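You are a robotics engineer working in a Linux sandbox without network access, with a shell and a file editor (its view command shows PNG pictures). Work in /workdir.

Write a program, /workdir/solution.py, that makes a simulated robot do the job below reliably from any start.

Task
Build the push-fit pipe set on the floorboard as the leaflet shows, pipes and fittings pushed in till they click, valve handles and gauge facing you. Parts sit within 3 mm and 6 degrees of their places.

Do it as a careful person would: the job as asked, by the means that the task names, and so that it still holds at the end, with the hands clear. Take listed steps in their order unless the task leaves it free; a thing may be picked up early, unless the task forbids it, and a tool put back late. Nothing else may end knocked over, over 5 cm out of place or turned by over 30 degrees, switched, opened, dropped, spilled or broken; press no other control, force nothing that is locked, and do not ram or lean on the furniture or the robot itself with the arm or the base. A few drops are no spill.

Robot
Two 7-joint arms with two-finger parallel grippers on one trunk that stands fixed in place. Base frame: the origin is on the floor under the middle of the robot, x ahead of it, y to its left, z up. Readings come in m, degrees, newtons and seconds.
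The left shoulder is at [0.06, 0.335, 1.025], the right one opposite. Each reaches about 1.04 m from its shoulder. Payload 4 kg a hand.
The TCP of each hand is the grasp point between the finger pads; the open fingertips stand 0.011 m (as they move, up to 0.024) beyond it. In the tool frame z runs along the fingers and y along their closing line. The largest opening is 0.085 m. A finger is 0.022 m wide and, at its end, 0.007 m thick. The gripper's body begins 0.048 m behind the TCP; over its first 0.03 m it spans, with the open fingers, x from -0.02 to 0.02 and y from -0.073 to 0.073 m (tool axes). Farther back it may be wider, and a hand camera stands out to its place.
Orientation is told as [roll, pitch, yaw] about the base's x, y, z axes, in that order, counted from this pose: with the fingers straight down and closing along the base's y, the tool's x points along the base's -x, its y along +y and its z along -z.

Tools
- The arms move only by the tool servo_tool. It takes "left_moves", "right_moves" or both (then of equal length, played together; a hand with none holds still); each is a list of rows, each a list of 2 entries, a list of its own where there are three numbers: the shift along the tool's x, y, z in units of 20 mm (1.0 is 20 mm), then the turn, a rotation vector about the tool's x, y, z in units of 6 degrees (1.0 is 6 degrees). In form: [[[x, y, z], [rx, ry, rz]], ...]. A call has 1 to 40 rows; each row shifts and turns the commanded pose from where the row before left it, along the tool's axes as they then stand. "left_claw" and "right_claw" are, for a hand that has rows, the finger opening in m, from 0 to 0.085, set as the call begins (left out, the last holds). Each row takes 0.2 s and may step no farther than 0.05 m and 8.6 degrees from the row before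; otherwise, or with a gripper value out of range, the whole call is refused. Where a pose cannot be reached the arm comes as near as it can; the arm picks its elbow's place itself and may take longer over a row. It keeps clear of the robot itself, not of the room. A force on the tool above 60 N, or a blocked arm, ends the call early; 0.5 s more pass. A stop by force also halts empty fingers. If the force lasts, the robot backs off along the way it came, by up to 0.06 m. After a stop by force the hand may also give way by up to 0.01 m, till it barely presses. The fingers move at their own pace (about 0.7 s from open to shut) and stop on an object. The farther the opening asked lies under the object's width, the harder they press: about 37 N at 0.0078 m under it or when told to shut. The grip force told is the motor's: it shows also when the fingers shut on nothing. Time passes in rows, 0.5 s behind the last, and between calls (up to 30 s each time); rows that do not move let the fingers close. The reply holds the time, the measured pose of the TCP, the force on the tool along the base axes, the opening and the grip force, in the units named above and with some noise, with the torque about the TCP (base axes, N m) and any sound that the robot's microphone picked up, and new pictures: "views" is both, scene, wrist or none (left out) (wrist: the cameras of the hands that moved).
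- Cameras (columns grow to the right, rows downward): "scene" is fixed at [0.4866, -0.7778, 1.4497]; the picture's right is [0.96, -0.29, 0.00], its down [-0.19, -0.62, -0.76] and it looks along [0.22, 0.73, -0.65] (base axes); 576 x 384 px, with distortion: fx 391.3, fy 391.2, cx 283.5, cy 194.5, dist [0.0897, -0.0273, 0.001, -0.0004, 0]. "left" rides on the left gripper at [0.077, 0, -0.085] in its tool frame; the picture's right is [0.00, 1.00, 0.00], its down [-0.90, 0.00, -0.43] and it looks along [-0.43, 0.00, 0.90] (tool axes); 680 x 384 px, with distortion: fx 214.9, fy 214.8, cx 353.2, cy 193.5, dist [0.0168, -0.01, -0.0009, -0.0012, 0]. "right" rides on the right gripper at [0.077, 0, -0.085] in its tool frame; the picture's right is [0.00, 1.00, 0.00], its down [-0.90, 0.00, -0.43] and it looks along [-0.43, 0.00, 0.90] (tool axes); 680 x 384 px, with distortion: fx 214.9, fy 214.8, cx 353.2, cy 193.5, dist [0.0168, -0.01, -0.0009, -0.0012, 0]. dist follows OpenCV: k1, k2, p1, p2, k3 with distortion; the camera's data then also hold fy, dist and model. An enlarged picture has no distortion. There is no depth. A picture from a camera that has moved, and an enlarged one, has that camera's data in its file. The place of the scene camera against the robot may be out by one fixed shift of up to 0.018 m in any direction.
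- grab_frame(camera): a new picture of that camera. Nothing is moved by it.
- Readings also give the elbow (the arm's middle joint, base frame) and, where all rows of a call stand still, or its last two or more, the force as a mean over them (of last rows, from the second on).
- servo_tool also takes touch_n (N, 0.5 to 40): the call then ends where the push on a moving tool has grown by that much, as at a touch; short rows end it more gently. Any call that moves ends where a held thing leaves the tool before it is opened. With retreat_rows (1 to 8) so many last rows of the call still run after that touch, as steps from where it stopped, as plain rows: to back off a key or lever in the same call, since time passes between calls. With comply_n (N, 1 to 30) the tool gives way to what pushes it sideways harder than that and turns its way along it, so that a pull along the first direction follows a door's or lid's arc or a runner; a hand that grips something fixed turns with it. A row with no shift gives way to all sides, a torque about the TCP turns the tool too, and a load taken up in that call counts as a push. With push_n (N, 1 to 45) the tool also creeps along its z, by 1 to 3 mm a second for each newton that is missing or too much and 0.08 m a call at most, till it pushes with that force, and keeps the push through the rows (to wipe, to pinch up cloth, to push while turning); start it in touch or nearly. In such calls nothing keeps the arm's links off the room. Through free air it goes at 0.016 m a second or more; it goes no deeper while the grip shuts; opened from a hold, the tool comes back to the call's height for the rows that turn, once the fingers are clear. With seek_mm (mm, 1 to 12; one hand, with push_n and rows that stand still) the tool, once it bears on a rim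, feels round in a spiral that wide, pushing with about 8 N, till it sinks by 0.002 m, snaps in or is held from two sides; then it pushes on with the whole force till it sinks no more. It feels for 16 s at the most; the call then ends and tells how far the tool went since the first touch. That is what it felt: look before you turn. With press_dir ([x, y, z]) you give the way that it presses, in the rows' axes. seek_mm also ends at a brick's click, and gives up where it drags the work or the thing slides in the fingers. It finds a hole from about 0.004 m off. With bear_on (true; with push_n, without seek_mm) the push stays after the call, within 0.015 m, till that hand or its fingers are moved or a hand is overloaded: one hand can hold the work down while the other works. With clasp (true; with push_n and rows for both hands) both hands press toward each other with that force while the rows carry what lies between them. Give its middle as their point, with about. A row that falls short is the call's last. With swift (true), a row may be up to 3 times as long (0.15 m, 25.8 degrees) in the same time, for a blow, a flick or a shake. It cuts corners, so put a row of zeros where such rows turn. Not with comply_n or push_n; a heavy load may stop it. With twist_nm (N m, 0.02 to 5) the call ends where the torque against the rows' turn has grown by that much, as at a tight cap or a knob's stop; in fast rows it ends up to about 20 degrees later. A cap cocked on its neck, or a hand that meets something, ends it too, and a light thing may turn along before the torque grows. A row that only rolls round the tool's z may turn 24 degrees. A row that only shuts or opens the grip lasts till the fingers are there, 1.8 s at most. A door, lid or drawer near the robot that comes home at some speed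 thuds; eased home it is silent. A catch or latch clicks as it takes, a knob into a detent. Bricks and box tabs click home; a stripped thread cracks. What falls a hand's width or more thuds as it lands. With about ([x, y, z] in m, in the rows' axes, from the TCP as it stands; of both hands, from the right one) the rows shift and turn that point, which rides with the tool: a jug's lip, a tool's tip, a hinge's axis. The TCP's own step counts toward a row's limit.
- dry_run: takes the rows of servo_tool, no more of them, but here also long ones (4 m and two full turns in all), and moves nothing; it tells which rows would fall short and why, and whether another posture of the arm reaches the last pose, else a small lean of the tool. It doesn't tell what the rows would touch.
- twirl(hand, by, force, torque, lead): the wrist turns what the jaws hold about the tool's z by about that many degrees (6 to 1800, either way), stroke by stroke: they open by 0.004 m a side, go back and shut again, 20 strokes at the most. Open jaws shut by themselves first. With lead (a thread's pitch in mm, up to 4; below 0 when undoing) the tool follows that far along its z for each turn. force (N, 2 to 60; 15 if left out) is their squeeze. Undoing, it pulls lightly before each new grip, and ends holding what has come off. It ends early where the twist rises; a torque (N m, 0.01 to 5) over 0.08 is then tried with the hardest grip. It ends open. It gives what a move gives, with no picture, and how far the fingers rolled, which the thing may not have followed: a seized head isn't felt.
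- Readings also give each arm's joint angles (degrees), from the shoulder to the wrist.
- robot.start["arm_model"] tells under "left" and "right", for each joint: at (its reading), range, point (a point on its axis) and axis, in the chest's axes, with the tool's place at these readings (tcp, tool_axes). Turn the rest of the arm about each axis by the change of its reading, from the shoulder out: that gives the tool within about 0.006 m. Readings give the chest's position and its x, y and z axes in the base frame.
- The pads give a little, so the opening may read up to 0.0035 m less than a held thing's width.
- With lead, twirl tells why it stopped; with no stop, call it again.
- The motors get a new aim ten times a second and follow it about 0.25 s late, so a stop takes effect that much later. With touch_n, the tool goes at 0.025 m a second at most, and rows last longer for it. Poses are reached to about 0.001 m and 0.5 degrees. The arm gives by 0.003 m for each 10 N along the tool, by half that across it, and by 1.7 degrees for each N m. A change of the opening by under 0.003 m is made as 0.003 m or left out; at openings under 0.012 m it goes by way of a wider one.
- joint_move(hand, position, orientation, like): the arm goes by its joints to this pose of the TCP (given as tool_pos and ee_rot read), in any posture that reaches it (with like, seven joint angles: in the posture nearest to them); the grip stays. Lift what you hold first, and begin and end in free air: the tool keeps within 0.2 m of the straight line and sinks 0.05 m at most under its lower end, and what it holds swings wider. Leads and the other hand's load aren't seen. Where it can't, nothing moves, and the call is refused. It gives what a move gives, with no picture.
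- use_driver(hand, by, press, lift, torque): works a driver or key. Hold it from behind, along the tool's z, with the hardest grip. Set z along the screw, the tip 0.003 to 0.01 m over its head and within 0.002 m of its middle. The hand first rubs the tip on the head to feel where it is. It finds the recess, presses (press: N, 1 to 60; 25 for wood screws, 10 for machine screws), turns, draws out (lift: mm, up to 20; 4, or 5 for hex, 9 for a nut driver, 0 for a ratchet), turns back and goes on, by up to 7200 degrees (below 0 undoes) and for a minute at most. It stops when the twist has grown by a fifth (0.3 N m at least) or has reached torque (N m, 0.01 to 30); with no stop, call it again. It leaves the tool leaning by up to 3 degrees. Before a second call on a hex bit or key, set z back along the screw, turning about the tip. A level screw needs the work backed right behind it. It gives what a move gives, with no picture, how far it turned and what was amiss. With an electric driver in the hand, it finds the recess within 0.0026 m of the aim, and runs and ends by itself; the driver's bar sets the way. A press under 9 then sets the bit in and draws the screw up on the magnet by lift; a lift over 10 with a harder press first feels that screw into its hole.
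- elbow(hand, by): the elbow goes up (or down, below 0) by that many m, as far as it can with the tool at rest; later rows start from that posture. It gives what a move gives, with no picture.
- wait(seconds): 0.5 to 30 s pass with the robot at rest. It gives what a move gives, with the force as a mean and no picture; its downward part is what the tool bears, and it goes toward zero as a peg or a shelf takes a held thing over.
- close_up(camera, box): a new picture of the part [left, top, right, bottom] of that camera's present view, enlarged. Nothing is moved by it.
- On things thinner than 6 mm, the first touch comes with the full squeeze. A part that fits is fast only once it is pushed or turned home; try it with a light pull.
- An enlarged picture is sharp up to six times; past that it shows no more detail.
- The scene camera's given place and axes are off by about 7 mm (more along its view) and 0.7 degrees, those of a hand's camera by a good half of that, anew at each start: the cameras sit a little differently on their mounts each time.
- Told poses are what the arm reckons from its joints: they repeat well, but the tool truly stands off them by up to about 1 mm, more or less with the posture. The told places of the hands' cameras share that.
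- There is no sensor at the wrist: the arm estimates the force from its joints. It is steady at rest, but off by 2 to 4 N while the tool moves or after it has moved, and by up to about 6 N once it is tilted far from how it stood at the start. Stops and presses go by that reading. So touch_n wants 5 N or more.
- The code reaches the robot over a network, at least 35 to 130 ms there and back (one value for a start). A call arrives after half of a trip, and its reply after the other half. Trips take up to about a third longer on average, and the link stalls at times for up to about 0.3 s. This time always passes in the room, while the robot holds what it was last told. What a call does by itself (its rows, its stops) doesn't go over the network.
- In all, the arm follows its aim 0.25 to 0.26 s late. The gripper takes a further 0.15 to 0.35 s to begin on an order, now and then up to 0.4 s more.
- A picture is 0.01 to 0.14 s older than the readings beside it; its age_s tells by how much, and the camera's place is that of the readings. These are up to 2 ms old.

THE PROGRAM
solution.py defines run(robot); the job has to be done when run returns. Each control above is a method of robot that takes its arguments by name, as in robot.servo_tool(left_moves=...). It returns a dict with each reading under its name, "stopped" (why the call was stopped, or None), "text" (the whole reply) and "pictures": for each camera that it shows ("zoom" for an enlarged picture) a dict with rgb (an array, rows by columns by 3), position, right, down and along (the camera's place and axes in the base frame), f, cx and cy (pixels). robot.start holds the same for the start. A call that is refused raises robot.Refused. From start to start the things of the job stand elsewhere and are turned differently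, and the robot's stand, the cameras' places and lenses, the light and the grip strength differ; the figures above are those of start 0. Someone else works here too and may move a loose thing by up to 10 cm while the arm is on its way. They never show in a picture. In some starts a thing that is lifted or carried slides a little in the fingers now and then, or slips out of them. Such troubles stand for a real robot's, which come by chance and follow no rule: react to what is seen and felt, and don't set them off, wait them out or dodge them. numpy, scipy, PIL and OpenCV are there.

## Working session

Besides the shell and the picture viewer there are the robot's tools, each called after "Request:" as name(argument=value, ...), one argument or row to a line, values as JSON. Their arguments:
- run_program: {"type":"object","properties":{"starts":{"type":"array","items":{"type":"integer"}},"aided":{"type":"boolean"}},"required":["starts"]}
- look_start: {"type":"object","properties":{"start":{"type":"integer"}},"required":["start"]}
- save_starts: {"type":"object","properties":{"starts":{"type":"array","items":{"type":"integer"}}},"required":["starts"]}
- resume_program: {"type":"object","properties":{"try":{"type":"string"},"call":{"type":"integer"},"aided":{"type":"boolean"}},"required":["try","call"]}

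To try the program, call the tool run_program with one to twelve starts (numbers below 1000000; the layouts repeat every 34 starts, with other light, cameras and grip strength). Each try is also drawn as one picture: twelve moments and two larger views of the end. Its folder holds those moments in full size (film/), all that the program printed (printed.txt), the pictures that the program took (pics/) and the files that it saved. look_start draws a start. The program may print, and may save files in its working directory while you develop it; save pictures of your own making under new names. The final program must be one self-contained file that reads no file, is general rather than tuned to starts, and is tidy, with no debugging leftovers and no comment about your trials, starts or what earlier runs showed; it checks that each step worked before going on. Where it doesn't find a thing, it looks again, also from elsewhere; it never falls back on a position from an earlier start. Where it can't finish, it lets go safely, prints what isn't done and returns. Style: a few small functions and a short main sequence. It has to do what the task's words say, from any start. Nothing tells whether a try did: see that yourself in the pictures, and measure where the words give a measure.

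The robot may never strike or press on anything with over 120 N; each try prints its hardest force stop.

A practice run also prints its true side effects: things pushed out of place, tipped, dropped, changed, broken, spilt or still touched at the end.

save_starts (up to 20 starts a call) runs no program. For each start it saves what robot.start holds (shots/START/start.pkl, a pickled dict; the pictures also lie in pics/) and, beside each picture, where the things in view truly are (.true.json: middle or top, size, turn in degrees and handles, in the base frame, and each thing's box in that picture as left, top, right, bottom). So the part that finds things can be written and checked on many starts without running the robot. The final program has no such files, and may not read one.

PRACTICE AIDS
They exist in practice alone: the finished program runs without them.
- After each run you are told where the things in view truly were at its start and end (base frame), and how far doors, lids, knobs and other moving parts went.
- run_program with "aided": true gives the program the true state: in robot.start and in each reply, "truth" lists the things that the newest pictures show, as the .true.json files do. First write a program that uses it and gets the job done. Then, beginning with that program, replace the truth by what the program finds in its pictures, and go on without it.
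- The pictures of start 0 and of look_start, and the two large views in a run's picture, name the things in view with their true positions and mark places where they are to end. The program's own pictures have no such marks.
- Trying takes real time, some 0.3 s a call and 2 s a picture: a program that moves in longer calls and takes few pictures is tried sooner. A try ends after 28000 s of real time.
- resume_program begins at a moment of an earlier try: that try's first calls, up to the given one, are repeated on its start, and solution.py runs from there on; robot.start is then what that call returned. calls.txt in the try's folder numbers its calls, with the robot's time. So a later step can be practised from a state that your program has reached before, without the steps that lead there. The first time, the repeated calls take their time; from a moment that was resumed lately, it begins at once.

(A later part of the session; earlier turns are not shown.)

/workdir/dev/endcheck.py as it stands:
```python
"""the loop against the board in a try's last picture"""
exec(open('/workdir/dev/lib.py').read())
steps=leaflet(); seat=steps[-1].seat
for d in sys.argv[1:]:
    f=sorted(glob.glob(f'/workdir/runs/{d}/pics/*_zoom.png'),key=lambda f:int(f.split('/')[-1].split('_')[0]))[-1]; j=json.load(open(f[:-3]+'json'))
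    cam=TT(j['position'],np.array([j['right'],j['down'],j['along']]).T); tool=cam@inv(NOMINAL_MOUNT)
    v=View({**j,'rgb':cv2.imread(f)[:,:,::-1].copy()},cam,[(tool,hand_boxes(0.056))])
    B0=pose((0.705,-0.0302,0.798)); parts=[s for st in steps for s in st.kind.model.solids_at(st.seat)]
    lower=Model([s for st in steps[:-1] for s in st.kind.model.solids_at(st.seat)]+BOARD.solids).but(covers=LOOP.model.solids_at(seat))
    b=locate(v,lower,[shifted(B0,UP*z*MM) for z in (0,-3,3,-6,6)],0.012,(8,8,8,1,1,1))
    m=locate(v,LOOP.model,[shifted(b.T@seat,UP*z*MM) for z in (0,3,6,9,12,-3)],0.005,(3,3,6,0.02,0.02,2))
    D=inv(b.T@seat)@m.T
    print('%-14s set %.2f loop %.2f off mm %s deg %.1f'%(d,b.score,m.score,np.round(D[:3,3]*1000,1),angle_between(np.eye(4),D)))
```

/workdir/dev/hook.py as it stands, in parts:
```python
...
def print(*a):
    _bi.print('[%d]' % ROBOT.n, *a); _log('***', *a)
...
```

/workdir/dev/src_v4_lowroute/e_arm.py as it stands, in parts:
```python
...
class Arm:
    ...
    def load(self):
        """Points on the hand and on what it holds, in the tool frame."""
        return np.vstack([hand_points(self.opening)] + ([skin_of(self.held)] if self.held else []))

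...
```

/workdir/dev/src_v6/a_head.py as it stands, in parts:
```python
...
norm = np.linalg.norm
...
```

Request:
run_program(
  starts=[77001,77006,77011,77016,77021,77026],
  aided=false,
)

```text
start 77001: the program ran to its end; ended at 852 s after 413 calls; force stops 0; side effects: none; picture: runs/045_start77001/film.png
truly, at the start (base frame, m): thin pipe collar middle [0.759, 0.366, 0.745], turned -70.0 degrees; thin pipe insert middle [0.642, 0.267, 0.762], turned -90.0 degrees; wide pipe collar middle [0.626, -0.249, 0.745], turned -69.0 degrees; wide pipe insert middle [0.698, 0.197, 0.762], turned -90.0 degrees; wide pipe collar middle [0.611, 0.336, 0.745], turned -112.0 degrees; wide pipe insert middle [0.698, 0.267, 0.762], turned -90.0 degrees; thin pipe collar middle [0.72, -0.36, 0.745], turned -89.0 degrees; thin pipe insert middle [0.642, 0.197, 0.762], turned -90.0 degrees; thin red pipe middle [0.775, 0.225, 0.79], turned -90.0 degrees; push-fit stop end middle [0.675, -0.464, 0.755], turned -78.0 degrees; wide red pipe middle [0.835, 0.315, 0.802], turned -90.0 degrees; red service valve middle [0.807, -0.234, 0.776], turned -89.0 degrees; wide blue pipe middle [0.835, 0.225, 0.802], turned -90.0 degrees; blue service valve middle [0.715, -0.259, 0.776], turned -112.0 degrees; thin blue pipe middle [0.775, 0.315, 0.79], turned -90.0 degrees; push-fit stop end middle [0.747, -0.466, 0.755], turned -95.0 degrees
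truly, at the end (base frame, m): thin pipe collar middle [0.705, -0.148, 0.803], turned -10.0 degrees; thin pipe insert middle [0.705, -0.148, 0.84], turned -90.0 degrees; wide pipe collar middle [0.705, 0.012, 0.803], turned -70.0 degrees; wide pipe insert middle [0.705, 0.013, 0.864], turned -91.0 degrees; wide pipe collar middle [0.705, -0.073, 0.803], turned -111.0 degrees; wide pipe insert middle [0.705, -0.074, 0.864], turned -89.0 degrees; thin pipe collar middle [0.705, 0.088, 0.803], turned -88.0 degrees; thin pipe insert middle [0.705, 0.088, 0.84], turned -90.0 degrees; thin red pipe middle [0.705, 0.088, 0.808], turned -90.0 degrees; push-fit stop end middle [0.705, 0.088, 0.85], turned -78.0 degrees; wide red pipe middle [0.705, 0.013, 0.82], turned -90.0 degrees; red service valve middle [0.698, 0.013, 0.891], turned -89.0 degrees; wide blue pipe middle [0.705, -0.073, 0.82], turned -89.0 degrees; blue service valve middle [0.698, -0.073, 0.891], turned -92.0 degrees; thin blue pipe middle [0.705, -0.148, 0.808], turned -90.0 degrees; push-fit stop end middle [0.705, -0.148, 0.85], turned -96.0 degrees
the pipe set is built

start 77006: the program ran to its end; ended at 1055 s after 517 calls; force stops 0; side effects: none; picture: runs/045_start77006/film.png
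truly, at the start (base frame, m): thin pipe collar middle [0.765, 0.383, 0.745], turned -85.0 degrees; thin pipe insert middle [0.642, 0.267, 0.762], turned -90.0 degrees; wide pipe collar middle [0.571, -0.22, 0.745], turned -125.0 degrees; wide pipe insert middle [0.698, 0.197, 0.762], turned -90.0 degrees; wide pipe collar middle [0.626, 0.387, 0.745], turned -109.0 degrees; wide pipe insert middle [0.698, 0.267, 0.762], turned -90.0 degrees; thin pipe collar middle [0.648, -0.36, 0.745], turned -72.0 degrees; thin pipe insert middle [0.642, 0.197, 0.762], turned -90.0 degrees; thin red pipe middle [0.775, 0.225, 0.79], turned -90.0 degrees; push-fit stop end middle [0.596, -0.425, 0.755], turned -91.0 degrees; wide red pipe middle [0.835, 0.315, 0.802], turned -90.0 degrees; red service valve middle [0.765, -0.339, 0.776], turned -110.0 degrees; wide blue pipe middle [0.835, 0.225, 0.802], turned -90.0 degrees; blue service valve middle [0.754, -0.258, 0.776], turned -97.0 degrees; thin blue pipe middle [0.775, 0.315, 0.79], turned -90.0 degrees; push-fit stop end middle [0.69, -0.467, 0.755], turned -91.0 degrees
truly, at the end (base frame, m): thin pipe collar middle [0.705, 0.088, 0.803], turned -56.0 degrees; wide pipe collar middle [0.705, 0.013, 0.803], turned -125.0 degrees; wide pipe collar middle [0.705, -0.074, 0.803], turned -107.0 degrees; thin pipe collar middle [0.705, -0.148, 0.803], turned -57.0 degrees; thin pipe insert middle [0.705, 0.088, 0.84], turned -90.0 degrees; thin red pipe middle [0.705, 0.088, 0.808], turned -89.0 degrees; push-fit stop end middle [0.705, 0.088, 0.85], turned -91.0 degrees; wide red pipe middle [0.705, 0.013, 0.82], turned -90.0 degrees; red service valve middle [0.698, 0.013, 0.891], turned -91.0 degrees; wide blue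 pipe middle [0.705, -0.073, 0.82], turned -102.0 degrees; blue service valve middle [0.698, -0.073, 0.891], turned -90.0 degrees; thin blue pipe middle [0.705, -0.148, 0.808], turned -90.0 degrees; push-fit stop end middle [0.705, -0.148, 0.85], turned -91.0 degrees; copper test loop middle [0.705, -0.031, 0.961], turned -90.0 degrees
the left hand did not get the thin insert in
the left hand did not get the thin insert in
the left hand did not get the thin insert in
the thin insert slipped out of the fingers
the pipe set is built

start 77011: the program ran to its end; ended at 878 s after 421 calls; force stops 0; side effects: none; picture: runs/045_start77011/film.png
truly, at the start (base frame, m): thin pipe collar middle [0.724, 0.35, 0.745], turned -92.0 degrees; thin pipe insert middle [0.642, 0.267, 0.762], turned -90.0 degrees; wide pipe collar middle [0.607, -0.241, 0.745], turned -116.0 degrees; wide pipe insert middle [0.698, 0.197, 0.762], turned -90.0 degrees; wide pipe collar middle [0.604, 0.325, 0.745], turned -92.0 degrees; wide pipe insert middle [0.698, 0.267, 0.762], turned -90.0 degrees; thin pipe collar middle [0.624, -0.323, 0.745], turned -84.0 degrees; thin pipe insert middle [0.642, 0.197, 0.762], turned -90.0 degrees; thin red pipe middle [0.775, 0.225, 0.79], turned -90.0 degrees; push-fit stop end middle [0.567, -0.338, 0.755], turned -64.0 degrees; wide red pipe middle [0.835, 0.315, 0.802], turned -90.0 degrees; red service valve middle [0.709, -0.34, 0.776], turned -64.0 degrees; wide blue pipe middle [0.835, 0.225, 0.802], turned -90.0 degrees; blue service valve middle [0.785, -0.175, 0.776], turned -104.0 degrees; thin blue pipe middle [0.775, 0.315, 0.79], turned -90.0 degrees; push-fit stop end middle [0.745, -0.46, 0.755],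 turned -70.0 degrees
truly, at the end (base frame, m): thin pipe collar middle [0.705, 0.087, 0.803], turned -107.0 degrees; wide pipe collar middle [0.705, 0.013, 0.803], turned -116.0 degrees; wide pipe collar middle [0.705, -0.073, 0.803], turned -76.0 degrees; thin pipe collar middle [0.705, -0.148, 0.803], turned -99.0 degrees; thin pipe insert middle [0.705, 0.088, 0.84], turned -89.0 degrees; thin red pipe middle [0.705, 0.088, 0.808], turned -90.0 degrees; push-fit stop end middle [0.705, 0.088, 0.85], turned -64.0 degrees; wide red pipe middle [0.705, 0.013, 0.82], turned -90.0 degrees; red service valve middle [0.698, 0.013, 0.891], turned -90.0 degrees; wide blue pipe middle [0.705, -0.073, 0.82], turned -90.0 degrees; blue service valve middle [0.698, -0.074, 0.891], turned -87.0 degrees; thin blue pipe middle [0.705, -0.148, 0.808], turned -90.0 degrees; push-fit stop end middle [0.705, -0.148, 0.85], turned -71.0 degrees; copper test loop middle [0.705, -0.031, 0.961], turned -90.0 degrees
the right hand does not see the thin collar where it was
the pipe set is built

start 77016: the program ran to its end; ended at 808 s after 409 calls; force stops 0; side effects: none; picture: runs/045_start77016/film.png
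truly, at the start (base frame, m): thin pipe collar middle [0.715, 0.331, 0.745], turned -127.0 degrees; thin pipe insert middle [0.642, 0.267, 0.762], turned -90.0 degrees; wide pipe collar middle [0.741, -0.24, 0.745], turned -92.0 degrees; wide pipe insert middle [0.698, 0.197, 0.762], turned -90.0 degrees; wide pipe collar middle [0.565, 0.29, 0.745], turned -85.0 degrees; wide pipe insert middle [0.698, 0.267, 0.762], turned -90.0 degrees; thin pipe collar middle [0.609, -0.239, 0.745], turned -72.0 degrees; thin pipe insert middle [0.642, 0.197, 0.762], turned -90.0 degrees; thin red pipe middle [0.775, 0.225, 0.79], turned -90.0 degrees; push-fit stop end middle [0.665, -0.393, 0.755], turned -58.0 degrees; wide red pipe middle [0.835, 0.315, 0.802], turned -90.0 degrees; red service valve middle [0.741, -0.362, 0.776], turned -90.0 degrees; wide blue pipe middle [0.835, 0.225, 0.802], turned -90.0 degrees; blue service valve middle [0.809, -0.152, 0.776], turned -85.0 degrees; thin blue pipe middle [0.775, 0.315, 0.79], turned -90.0 degrees; push-fit stop end middle [0.739, -0.465, 0.755], turned -104.0 degrees
truly, at the end (base frame, m): thin pipe collar middle [0.705, 0.087, 0.803], turned -82.0 degrees; thin pipe insert middle [0.705, -0.148, 0.84], turned -90.0 degrees; wide pipe collar middle [0.705, 0.013, 0.803], turned -152.0 degrees; wide pipe insert middle [0.705, 0.013, 0.864], turned -91.0 degrees; wide pipe collar middle [0.705, -0.074, 0.803], turned -86.0 degrees; wide pipe insert middle [0.705, -0.073, 0.864], turned -91.0 degrees; thin pipe collar middle [0.705, -0.148, 0.803], turned -58.0 degrees; thin pipe insert middle [0.705, 0.088, 0.84], turned -90.0 degrees; thin red pipe middle [0.705, 0.088, 0.808], turned -90.0 degrees; push-fit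 stop end middle [0.705, 0.088, 0.85], turned -58.0 degrees; wide red pipe middle [0.705, 0.013, 0.82], turned -90.0 degrees; red service valve middle [0.698, 0.013, 0.891], turned -92.0 degrees; wide blue pipe middle [0.705, -0.073, 0.82], turned -90.0 degrees; blue service valve middle [0.698, -0.073, 0.891], turned -91.0 degrees; thin blue pipe middle [0.705, -0.148, 0.808], turned -90.0 degrees; push-fit stop end middle [0.705, -0.148, 0.85], turned -104.0 degrees
the pipe set is built

start 77021: the program ran to its end; ended at 841 s after 412 calls; force stops 0; side effects: none; picture: runs/045_start77021/film.png
truly, at the start (base frame, m): thin pipe collar middle [0.667, 0.321, 0.745], turned -115.0 degrees; thin pipe insert middle [0.642, 0.267, 0.762], turned -90.0 degrees; wide pipe collar middle [0.562, -0.225, 0.745], turned -101.0 degrees; wide pipe insert middle [0.698, 0.197, 0.762], turned -90.0 degrees; wide pipe collar middle [0.584, 0.238, 0.745], turned -83.0 degrees; wide pipe insert middle [0.698, 0.267, 0.762], turned -90.0 degrees; thin pipe collar middle [0.637, -0.217, 0.745], turned -90.0 degrees; thin pipe insert middle [0.642, 0.197, 0.762], turned -90.0 degrees; thin red pipe middle [0.775, 0.225, 0.79], turned -90.0 degrees; push-fit stop end middle [0.672, -0.41, 0.755], turned -69.0 degrees; wide red pipe middle [0.835, 0.315, 0.802], turned -90.0 degrees; red service valve middle [0.725, -0.318, 0.776], turned -97.0 degrees; wide blue pipe middle [0.835, 0.225, 0.802], turned -90.0 degrees; blue service valve middle [0.778, -0.168, 0.776], turned -107.0 degrees; thin blue pipe middle [0.775, 0.315, 0.79], turned -90.0 degrees; push-fit stop end middle [0.723, -0.467, 0.755], turned -123.0 degrees
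truly, at the end (base frame, m): thin pipe collar middle [0.705, 0.088, 0.803], turned -55.0 degrees; thin pipe insert middle [0.705, -0.148, 0.84], turned -90.0 degrees; wide pipe collar middle [0.706, -0.073, 0.803], turned -102.0 degrees; wide pipe insert middle [0.705, 0.013, 0.864], turned -75.0 degrees; wide pipe collar middle [0.705, 0.012, 0.803], turned -83.0 degrees; wide pipe insert middle [0.705, -0.073, 0.864], turned -90.0 degrees; thin pipe collar middle [0.705, -0.148, 0.803], turned -90.0 degrees; thin pipe insert middle [0.705, 0.088, 0.84], turned -90.0 degrees; thin red pipe middle [0.705, 0.088, 0.808], turned -90.0 degrees; push-fit stop end middle [0.705, 0.088, 0.85], turned -73.0 degrees; wide red pipe middle [0.705, 0.013, 0.82], turned -90.0 degrees; red service valve middle [0.698, 0.013, 0.891], turned -90.0 degrees; wide blue pipe middle [0.705, -0.073, 0.82], turned -90.0 degrees; blue service valve middle [0.698, -0.073, 0.891], turned -91.0 degrees; thin blue pipe middle [0.705, -0.148, 0.808], turned -90.0 degrees; push-fit stop end middle [0.705, -0.148, 0.85], turned -124.0 degrees
the pipe set is built

start 77026: the program ran to its end; ended at 862 s after 413 calls; force stops 0; side effects: none; picture: runs/045_start77026/film.png
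truly, at the start (base frame, m): thin pipe collar middle [0.776, 0.397, 0.745], turned -107.0 degrees; thin pipe insert middle [0.642, 0.267, 0.762], turned -90.0 degrees; wide pipe collar middle [0.604, -0.265, 0.745], turned -82.0 degrees; wide pipe insert middle [0.698, 0.197, 0.762], turned -90.0 degrees; wide pipe collar middle [0.586, 0.37, 0.745], turned -79.0 degrees; wide pipe insert middle [0.698, 0.267, 0.762], turned -90.0 degrees; thin pipe collar middle [0.617, -0.381, 0.745], turned -96.0 degrees; thin pipe insert middle [0.642, 0.197, 0.762], turned -90.0 degrees; thin red pipe middle [0.775, 0.225, 0.79], turned -90.0 degrees; push-fit stop end middle [0.692, -0.467, 0.755], turned -95.0 degrees; wide red pipe middle [0.835, 0.315, 0.802], turned -90.0 degrees; red service valve middle [0.696, -0.343, 0.776], turned -113.0 degrees; wide blue pipe middle [0.835, 0.225, 0.802], turned -90.0 degrees; blue service valve middle [0.72, -0.231, 0.776], turned -119.0 degrees; thin blue pipe middle [0.775, 0.315, 0.79], turned -90.0 degrees; push-fit stop end middle [0.763, -0.319, 0.755], turned -69.0 degrees
truly, at the end (base frame, m): thin pipe collar middle [0.705, 0.088, 0.803], turned -121.0 degrees; thin pipe insert middle [0.705, -0.149, 0.84], turned -91.0 degrees; wide pipe collar middle [0.705, 0.013, 0.803], turned -81.0 degrees; wide pipe insert middle [0.705, 0.013, 0.864], turned -91.0 degrees; wide pipe collar middle [0.706, -0.073, 0.803], turned -78.0 degrees; wide pipe insert middle [0.705, -0.073, 0.864], turned -90.0 degrees; thin pipe collar middle [0.705, -0.148, 0.803], turned -81.0 degrees; thin pipe insert middle [0.705, 0.088, 0.84], turned -92.0 degrees; thin red pipe middle [0.705, 0.088, 0.808], turned -90.0 degrees; push-fit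 stop end middle [0.705, -0.148, 0.85], turned -95.0 degrees; wide red pipe middle [0.705, 0.013, 0.82], turned -90.0 degrees; red service valve middle [0.698, 0.013, 0.891], turned -89.0 degrees; wide blue pipe middle [0.705, -0.073, 0.82], turned -105.0 degrees; blue service valve middle [0.698, -0.073, 0.891], turned -91.0 degrees; thin blue pipe middle [0.705, -0.148, 0.808], turned -90.0 degrees; push-fit stop end middle [0.705, 0.088, 0.85], turned -60.0 degrees
the right hand did not get the blue valve in
the pipe set is built
```

```bash
cd /workdir && export OMP_NUM_THREADS=1 OPENBLAS_NUM_THREADS=1 && python dev/endcheck.py $(ls runs | grep ^045_) && python - <<'E'
import cv2,numpy as np,glob,json
def pics(d): return sorted(glob.glob(f'runs/{d}/pics/*_zoom.png'),key=lambda f:int(f.split('/')[-1].split('_')[0]))
def cam(f): return json.load(open(f[:-3]+'json'))
def crop(f,p,half,size=110):
    j=cam(f); q=np.array([j['right'],j['down'],j['along']])@(np.array(p)-j['position']); u=q[:2]/q[2]*j['f']+(j['cx'],j['cy']); h=int(half*j['f']/q[2])
    return cv2.resize(cv2.getRectSubPix(cv2.imread(f),(2*h,2*h),tuple(map(float,u))),(size,size),interpolation=cv2.INTER_AREA)
rows=[]
for d in ['041_start25','042_start27','042_start29','042_start30','042_start31','043_start5013','043_start5019','043_start5025','045_start77006','045_start77011']:
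    row=[]
    for y,z in ((0.088,0.854),(0.013,0.878),(-0.073,0.878),(-0.148,0.854)):
        c=[f for f in pics(d) if 785<cam(f)['f']<815 and abs(cam(f)['position'][1]-y)<0.025 and z+0.13<cam(f)['position'][2]<z+0.185]
        row.append(crop(c[-1],(0.705,y,z),0.022))
    row=np.hstack(row); cv2.putText(row,d[9:],(3,12),0,0.45,(0,255,255),1); rows.append(row)
A=np.vstack([np.hstack(rows[i:i+2]) for i in range(0,10,2)])
ims=[]
for d in ['043_start5001','043_start5004','043_start5007','043_start5010','043_start5016','043_start5022','043_start5028','045_start77001','045_start77016','045_start77021','045_start77026']:
    fs=pics(d); f=[f for f in fs if cam(f)['f']<450][-1]; im=crop(f,(0.825,-0.331,0.835),0.05,146); cv2.putText(im,d[9:],(3,12),0,0.45,(0,255,255),1); ims.append(im)
    print(d,'hand heading from pick to end',[round(np.degrees(np.arctan2(cam(g)['right'][0],-cam(g)['right'][1]))) for g in fs[fs.index(f):]])
ims.append(np.zeros_like(ims[0])); B=np.vstack([np.hstack(ims[:6]),np.hstack(ims[6:])])
cv2.imwrite('pics/m.png',np.vstack([A[:,:876],B]))
E
grep -h -v "pipe set is built" runs/04[1235]_*/printed.txt | sort | uniq -c | sort -rn
```

```text
045_start77001 set 0.76 loop 0.86 off mm [-0.1  0.   0.1] deg 0.1
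045_start77006 set 0.73 loop 0.80 off mm [-0.3 -0.2 -1.2] deg 0.1
045_start77011 set 0.75 loop 0.83 off mm [-0.6 -0.1  0.5] deg 0.1
045_start77016 set 0.73 loop 0.85 off mm [-0.4 -0.6 -0.2] deg 0.1
045_start77021 set 0.78 loop 0.85 off mm [-0.3 -0.2 -0.3] deg 0.3
045_start77026 set 0.79 loop 0.87 off mm [-0.5 -0.2 -0. ] deg 0.1
      3 the left hand does not see the wide collar where it was
      3 the left hand did not get the wide insert in
      3 the left hand did not get the thin insert in
      2 the wide collar slipped out of the fingers
      2 the thin insert slipped out of the fingers
      2 the stop end slipped out of the fingers
      2 the right hand does not see the thin collar where it was
      2 the right hand does not see the stop end where it was
      1 the thin insert could not be fitted
      1 the thin collar slipped out of the fingers
      1 the right hand missed the stop end
      1 the right hand did not get the blue valve in
      1 the red valve slipped out of the fingers
      1 the gauge loop slipped out of the fingers
      1 not fitted: thin insert, stop end, stop end, red valve, blue valve, gauge loopTraceback (most recent call last):
  File "<stdin>", line 12, in <module>
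IndexError: list index out of range
```

View /workdir/pics/m.png

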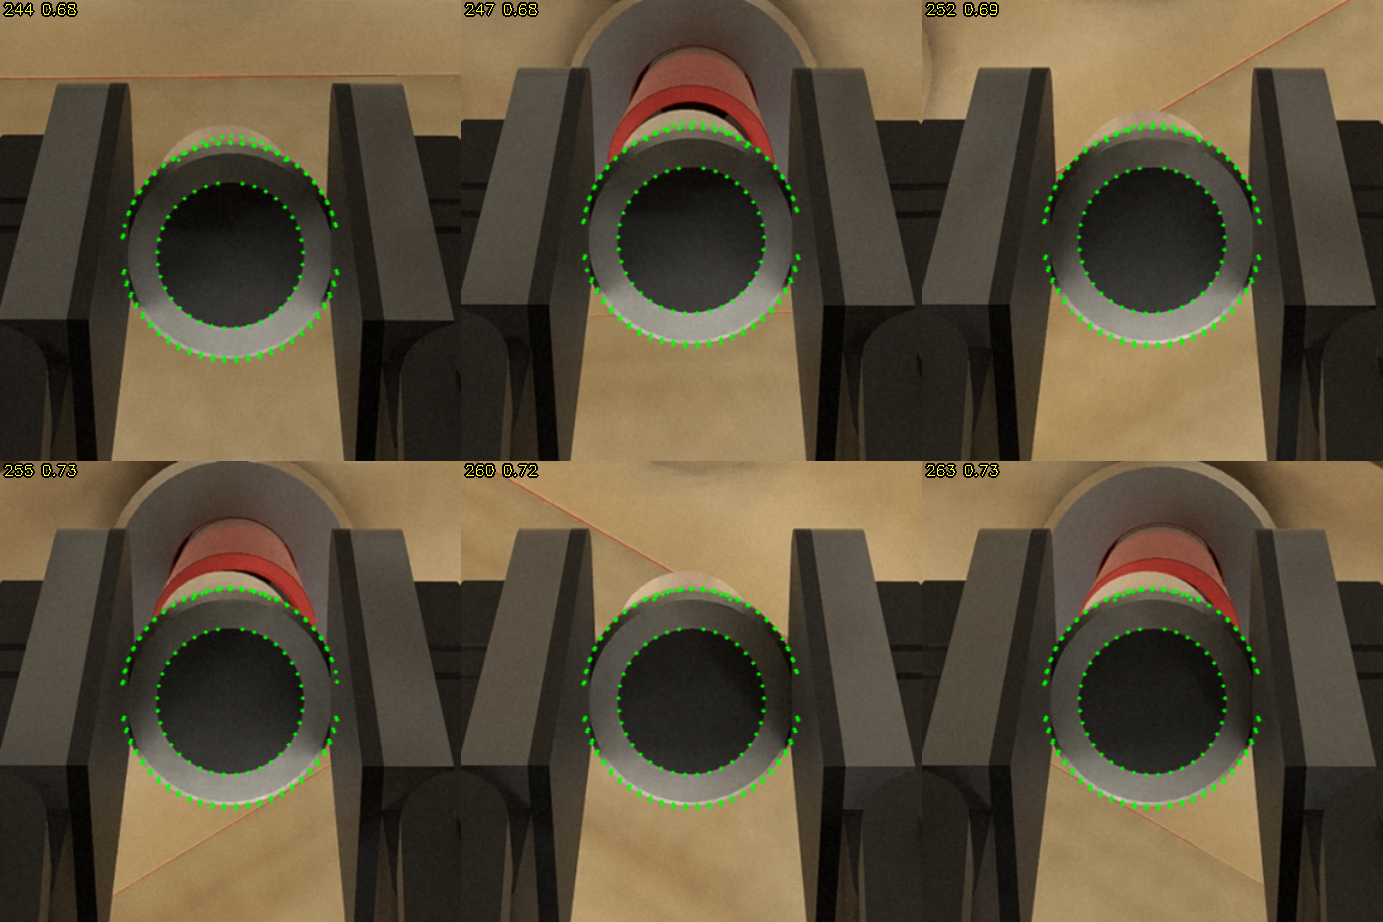

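```bash
cd /workdir && python - <<'E'
import cv2,numpy as np,glob,json
def pics(d): return sorted(glob.glob(f'runs/{d}/pics/*_zoom.png'),key=lambda f:int(f.split('/')[-1].split('_')[0]))
def cam(f): return json.load(open(f[:-3]+'json'))
def crop(f,p,half,size=110):
    j=cam(f); q=np.array([j['right'],j['down'],j['along']])@(np.array(p)-j['position']); u=q[:2]/q[2]*j['f']+(j['cx'],j['cy']); h=int(half*j['f']/q[2])
    return cv2.resize(cv2.getRectSubPix(cv2.imread(f),(2*h,2*h),tuple(map(float,u))),(size,size),interpolation=cv2.INTER_AREA)
rows=[]
for d in ['041_start25','042_start27','042_start29','042_start30','042_start31','043_start5013','043_start5019','043_start5025','045_start77006','045_start77011']:
    row=[]
    for y,z in ((0.088,0.854),(0.013,0.878),(-0.073,0.878),(-0.148,0.854)):
        c=[f for f in pics(d) if 770<cam(f)['f']<830 and abs(cam(f)['position'][1]-y)<0.036 and z+0.13<cam(f)['position'][2]<z+0.185]
        row.append(crop(c[-1],(0.705,y,z),0.022) if c else np.zeros((110,110,3),np.uint8))
    row=np.hstack(row); cv2.putText(row,d[9:],(3,12),0,0.45,(0,255,255),1); rows.append(row)
A=np.vstack([np.hstack(rows[i:i+2]) for i in range(0,10,2)])
ims=[]
for d in ['043_start5001','043_start5004','043_start5007','043_start5010','043_start5016','043_start5022','043_start5028','045_start77001','045_start77016','045_start77021','045_start77026']:
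    fs=pics(d); f=[f for f in fs if cam(f)['f']<450][-1]; im=crop(f,(0.825,-0.331,0.835),0.05,146); cv2.putText(im,d[9:],(3,12),0,0.45,(0,255,255),1); ims.append(im)
    print(d[9:],[round(np.degrees(np.arctan2(cam(g)['right'][0],-cam(g)['right'][1]))) for g in fs[fs.index(f):]],end=' ')
ims.append(np.zeros_like(ims[0])); B=np.vstack([np.hstack(ims[:6]),np.hstack(ims[6:])])
cv2.imwrite('pics/m2.png',np.vstack([A[:,:876],B]))
E
md5sum solution.py
```

```text
5001 [0, -1] 5004 [0, 0, 0, 0, 0, 0] 5007 [0, 1] 5010 [0, 0] 5016 [0, 0] 5022 [0, 0] 5028 [0, 0, -1, -1, 0, 0] 77001 [0, 0, 0, 0, 0, 0] 77016 [0, 1] 77021 [0, 0] 77026 [0, -1] 9c170991445e2d4ba8c9e8253db8b3bd  solution.py
```

View /workdir/pics/m2.png

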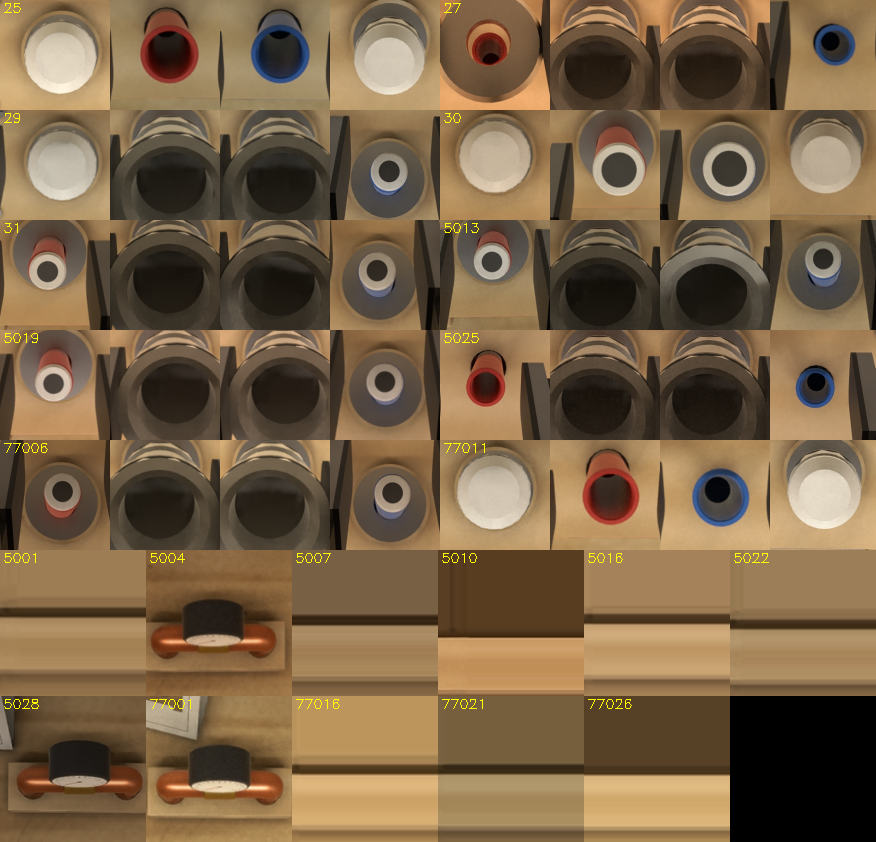

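```bash
cd /workdir && python - <<'E'
import cv2,numpy as np,glob,json
num=lambda f:int(f.split('/')[-1].split('_')[0])
def pics(d): return sorted(glob.glob(f'runs/{d}/pics/*_zoom.png'),key=num)
def cam(f): return json.load(open(f[:-3]+'json'))
def proj(f,p):
    j=cam(f); q=np.array([j['right'],j['down'],j['along']])@(np.array(p)-j['position']); return q[:2]/q[2]*j['f']+(j['cx'],j['cy']),j['f']/q[2]
def crop(f,p,half,size=110):
    u,s=proj(f,p); h=int(half*s)
    return cv2.resize(cv2.getRectSubPix(cv2.imread(f),(2*h,2*h),tuple(map(float,u))),(size,size),interpolation=cv2.INTER_AREA)
rows=[]
for d in ['041_start25','042_start27','042_start29','042_start30','042_start31','043_start5013','043_start5019','043_start5025','045_start77006','045_start77011']:
    row=[]; fs=pics(d); aims=[b for a,b in zip(fs,fs[1:]) if num(b)==num(a)+1]
    for y,z in ((0.088,0.854),(0.013,0.878),(-0.073,0.878),(-0.148,0.854)):
        c=[f for f in aims if abs(proj(f,(0.705,y,z))[0][0]-340)<60]
        row.append(crop(c[-1],(0.705,y,z),0.022))
    row=np.hstack(row); cv2.putText(row,d[9:],(3,12),0,0.45,(0,255,255),1); rows.append(row)
A=np.vstack([np.hstack(rows[i:i+2]) for i in range(0,10,2)])
ims=[]
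for d in ['043_start5001','043_start5004','043_start5007','043_start5010','043_start5016','043_start5022','043_start5028','045_start77001','045_start77016','045_start77021','045_start77026']:
    fs=pics(d); f=[f for f in fs if np.linalg.norm(np.array(cam(f)['position'])-(0.767,-0.331,1.07))<0.025][-1]; im=crop(f,(0.825,-0.331,0.835),0.05,146); cv2.putText(im,d[9:],(3,12),0,0.45,(0,255,255),1); ims.append(im)
    print(d[9:],[round(np.degrees(np.arctan2(cam(g)['right'][0],-cam(g)['right'][1]))) for g in fs[fs.index(f):]],end=' ')
ims.append(np.zeros_like(ims[0])); B=np.vstack([np.hstack(ims[:6]),np.hstack(ims[6:])])
cv2.imwrite('pics/m3.png',np.vstack([A[:,:876],B]))
E
```

```text
5001 [0, 0, 0, 0, 0, -1] 5004 [0, 0, 0, 0, 0, 0] 5007 [0, 0, 0, 0, 0, 1] 5010 [0, 0, -1, -1, 0, 0] 5016 [0, 0, 0, 0, 0, 0] 5022 [0, 0, 0, 0, 0, 0] 5028 [0, 0, -1, -1, 0, 0] 77001 [0, 0, 0, 0, 0, 0] 77016 [0, 0, 0, 0, 0, 1] 77021 [0, 0, 0, 0, 0, 0] 77026 [0, 0, 0, 0, 0, -1] 
```

View /workdir/pics/m3.png

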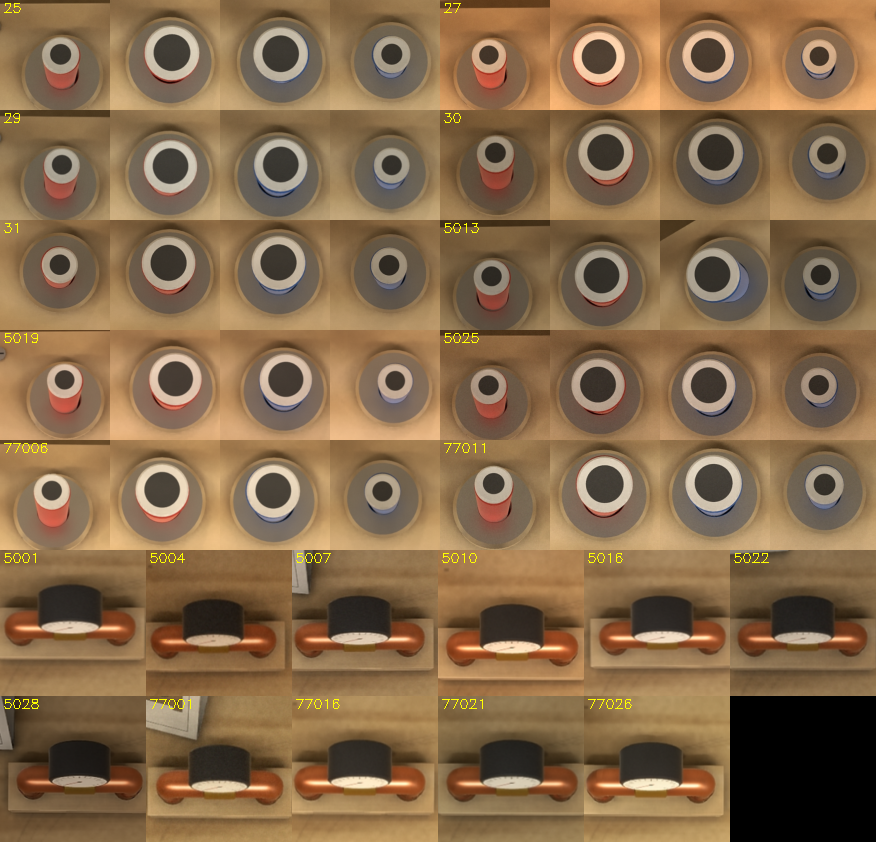

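```bash
cd /workdir && md5sum solution.py dev/final_v6.py && python3 -m py_compile solution.py && wc -l solution.py && grep -nE "open\(|pickle|imread|np\.load|truth" solution.py | head
```

```text
9c170991445e2d4ba8c9e8253db8b3bd  solution.py
9c170991445e2d4ba8c9e8253db8b3bd  dev/final_v6.py
1525 solution.py
```

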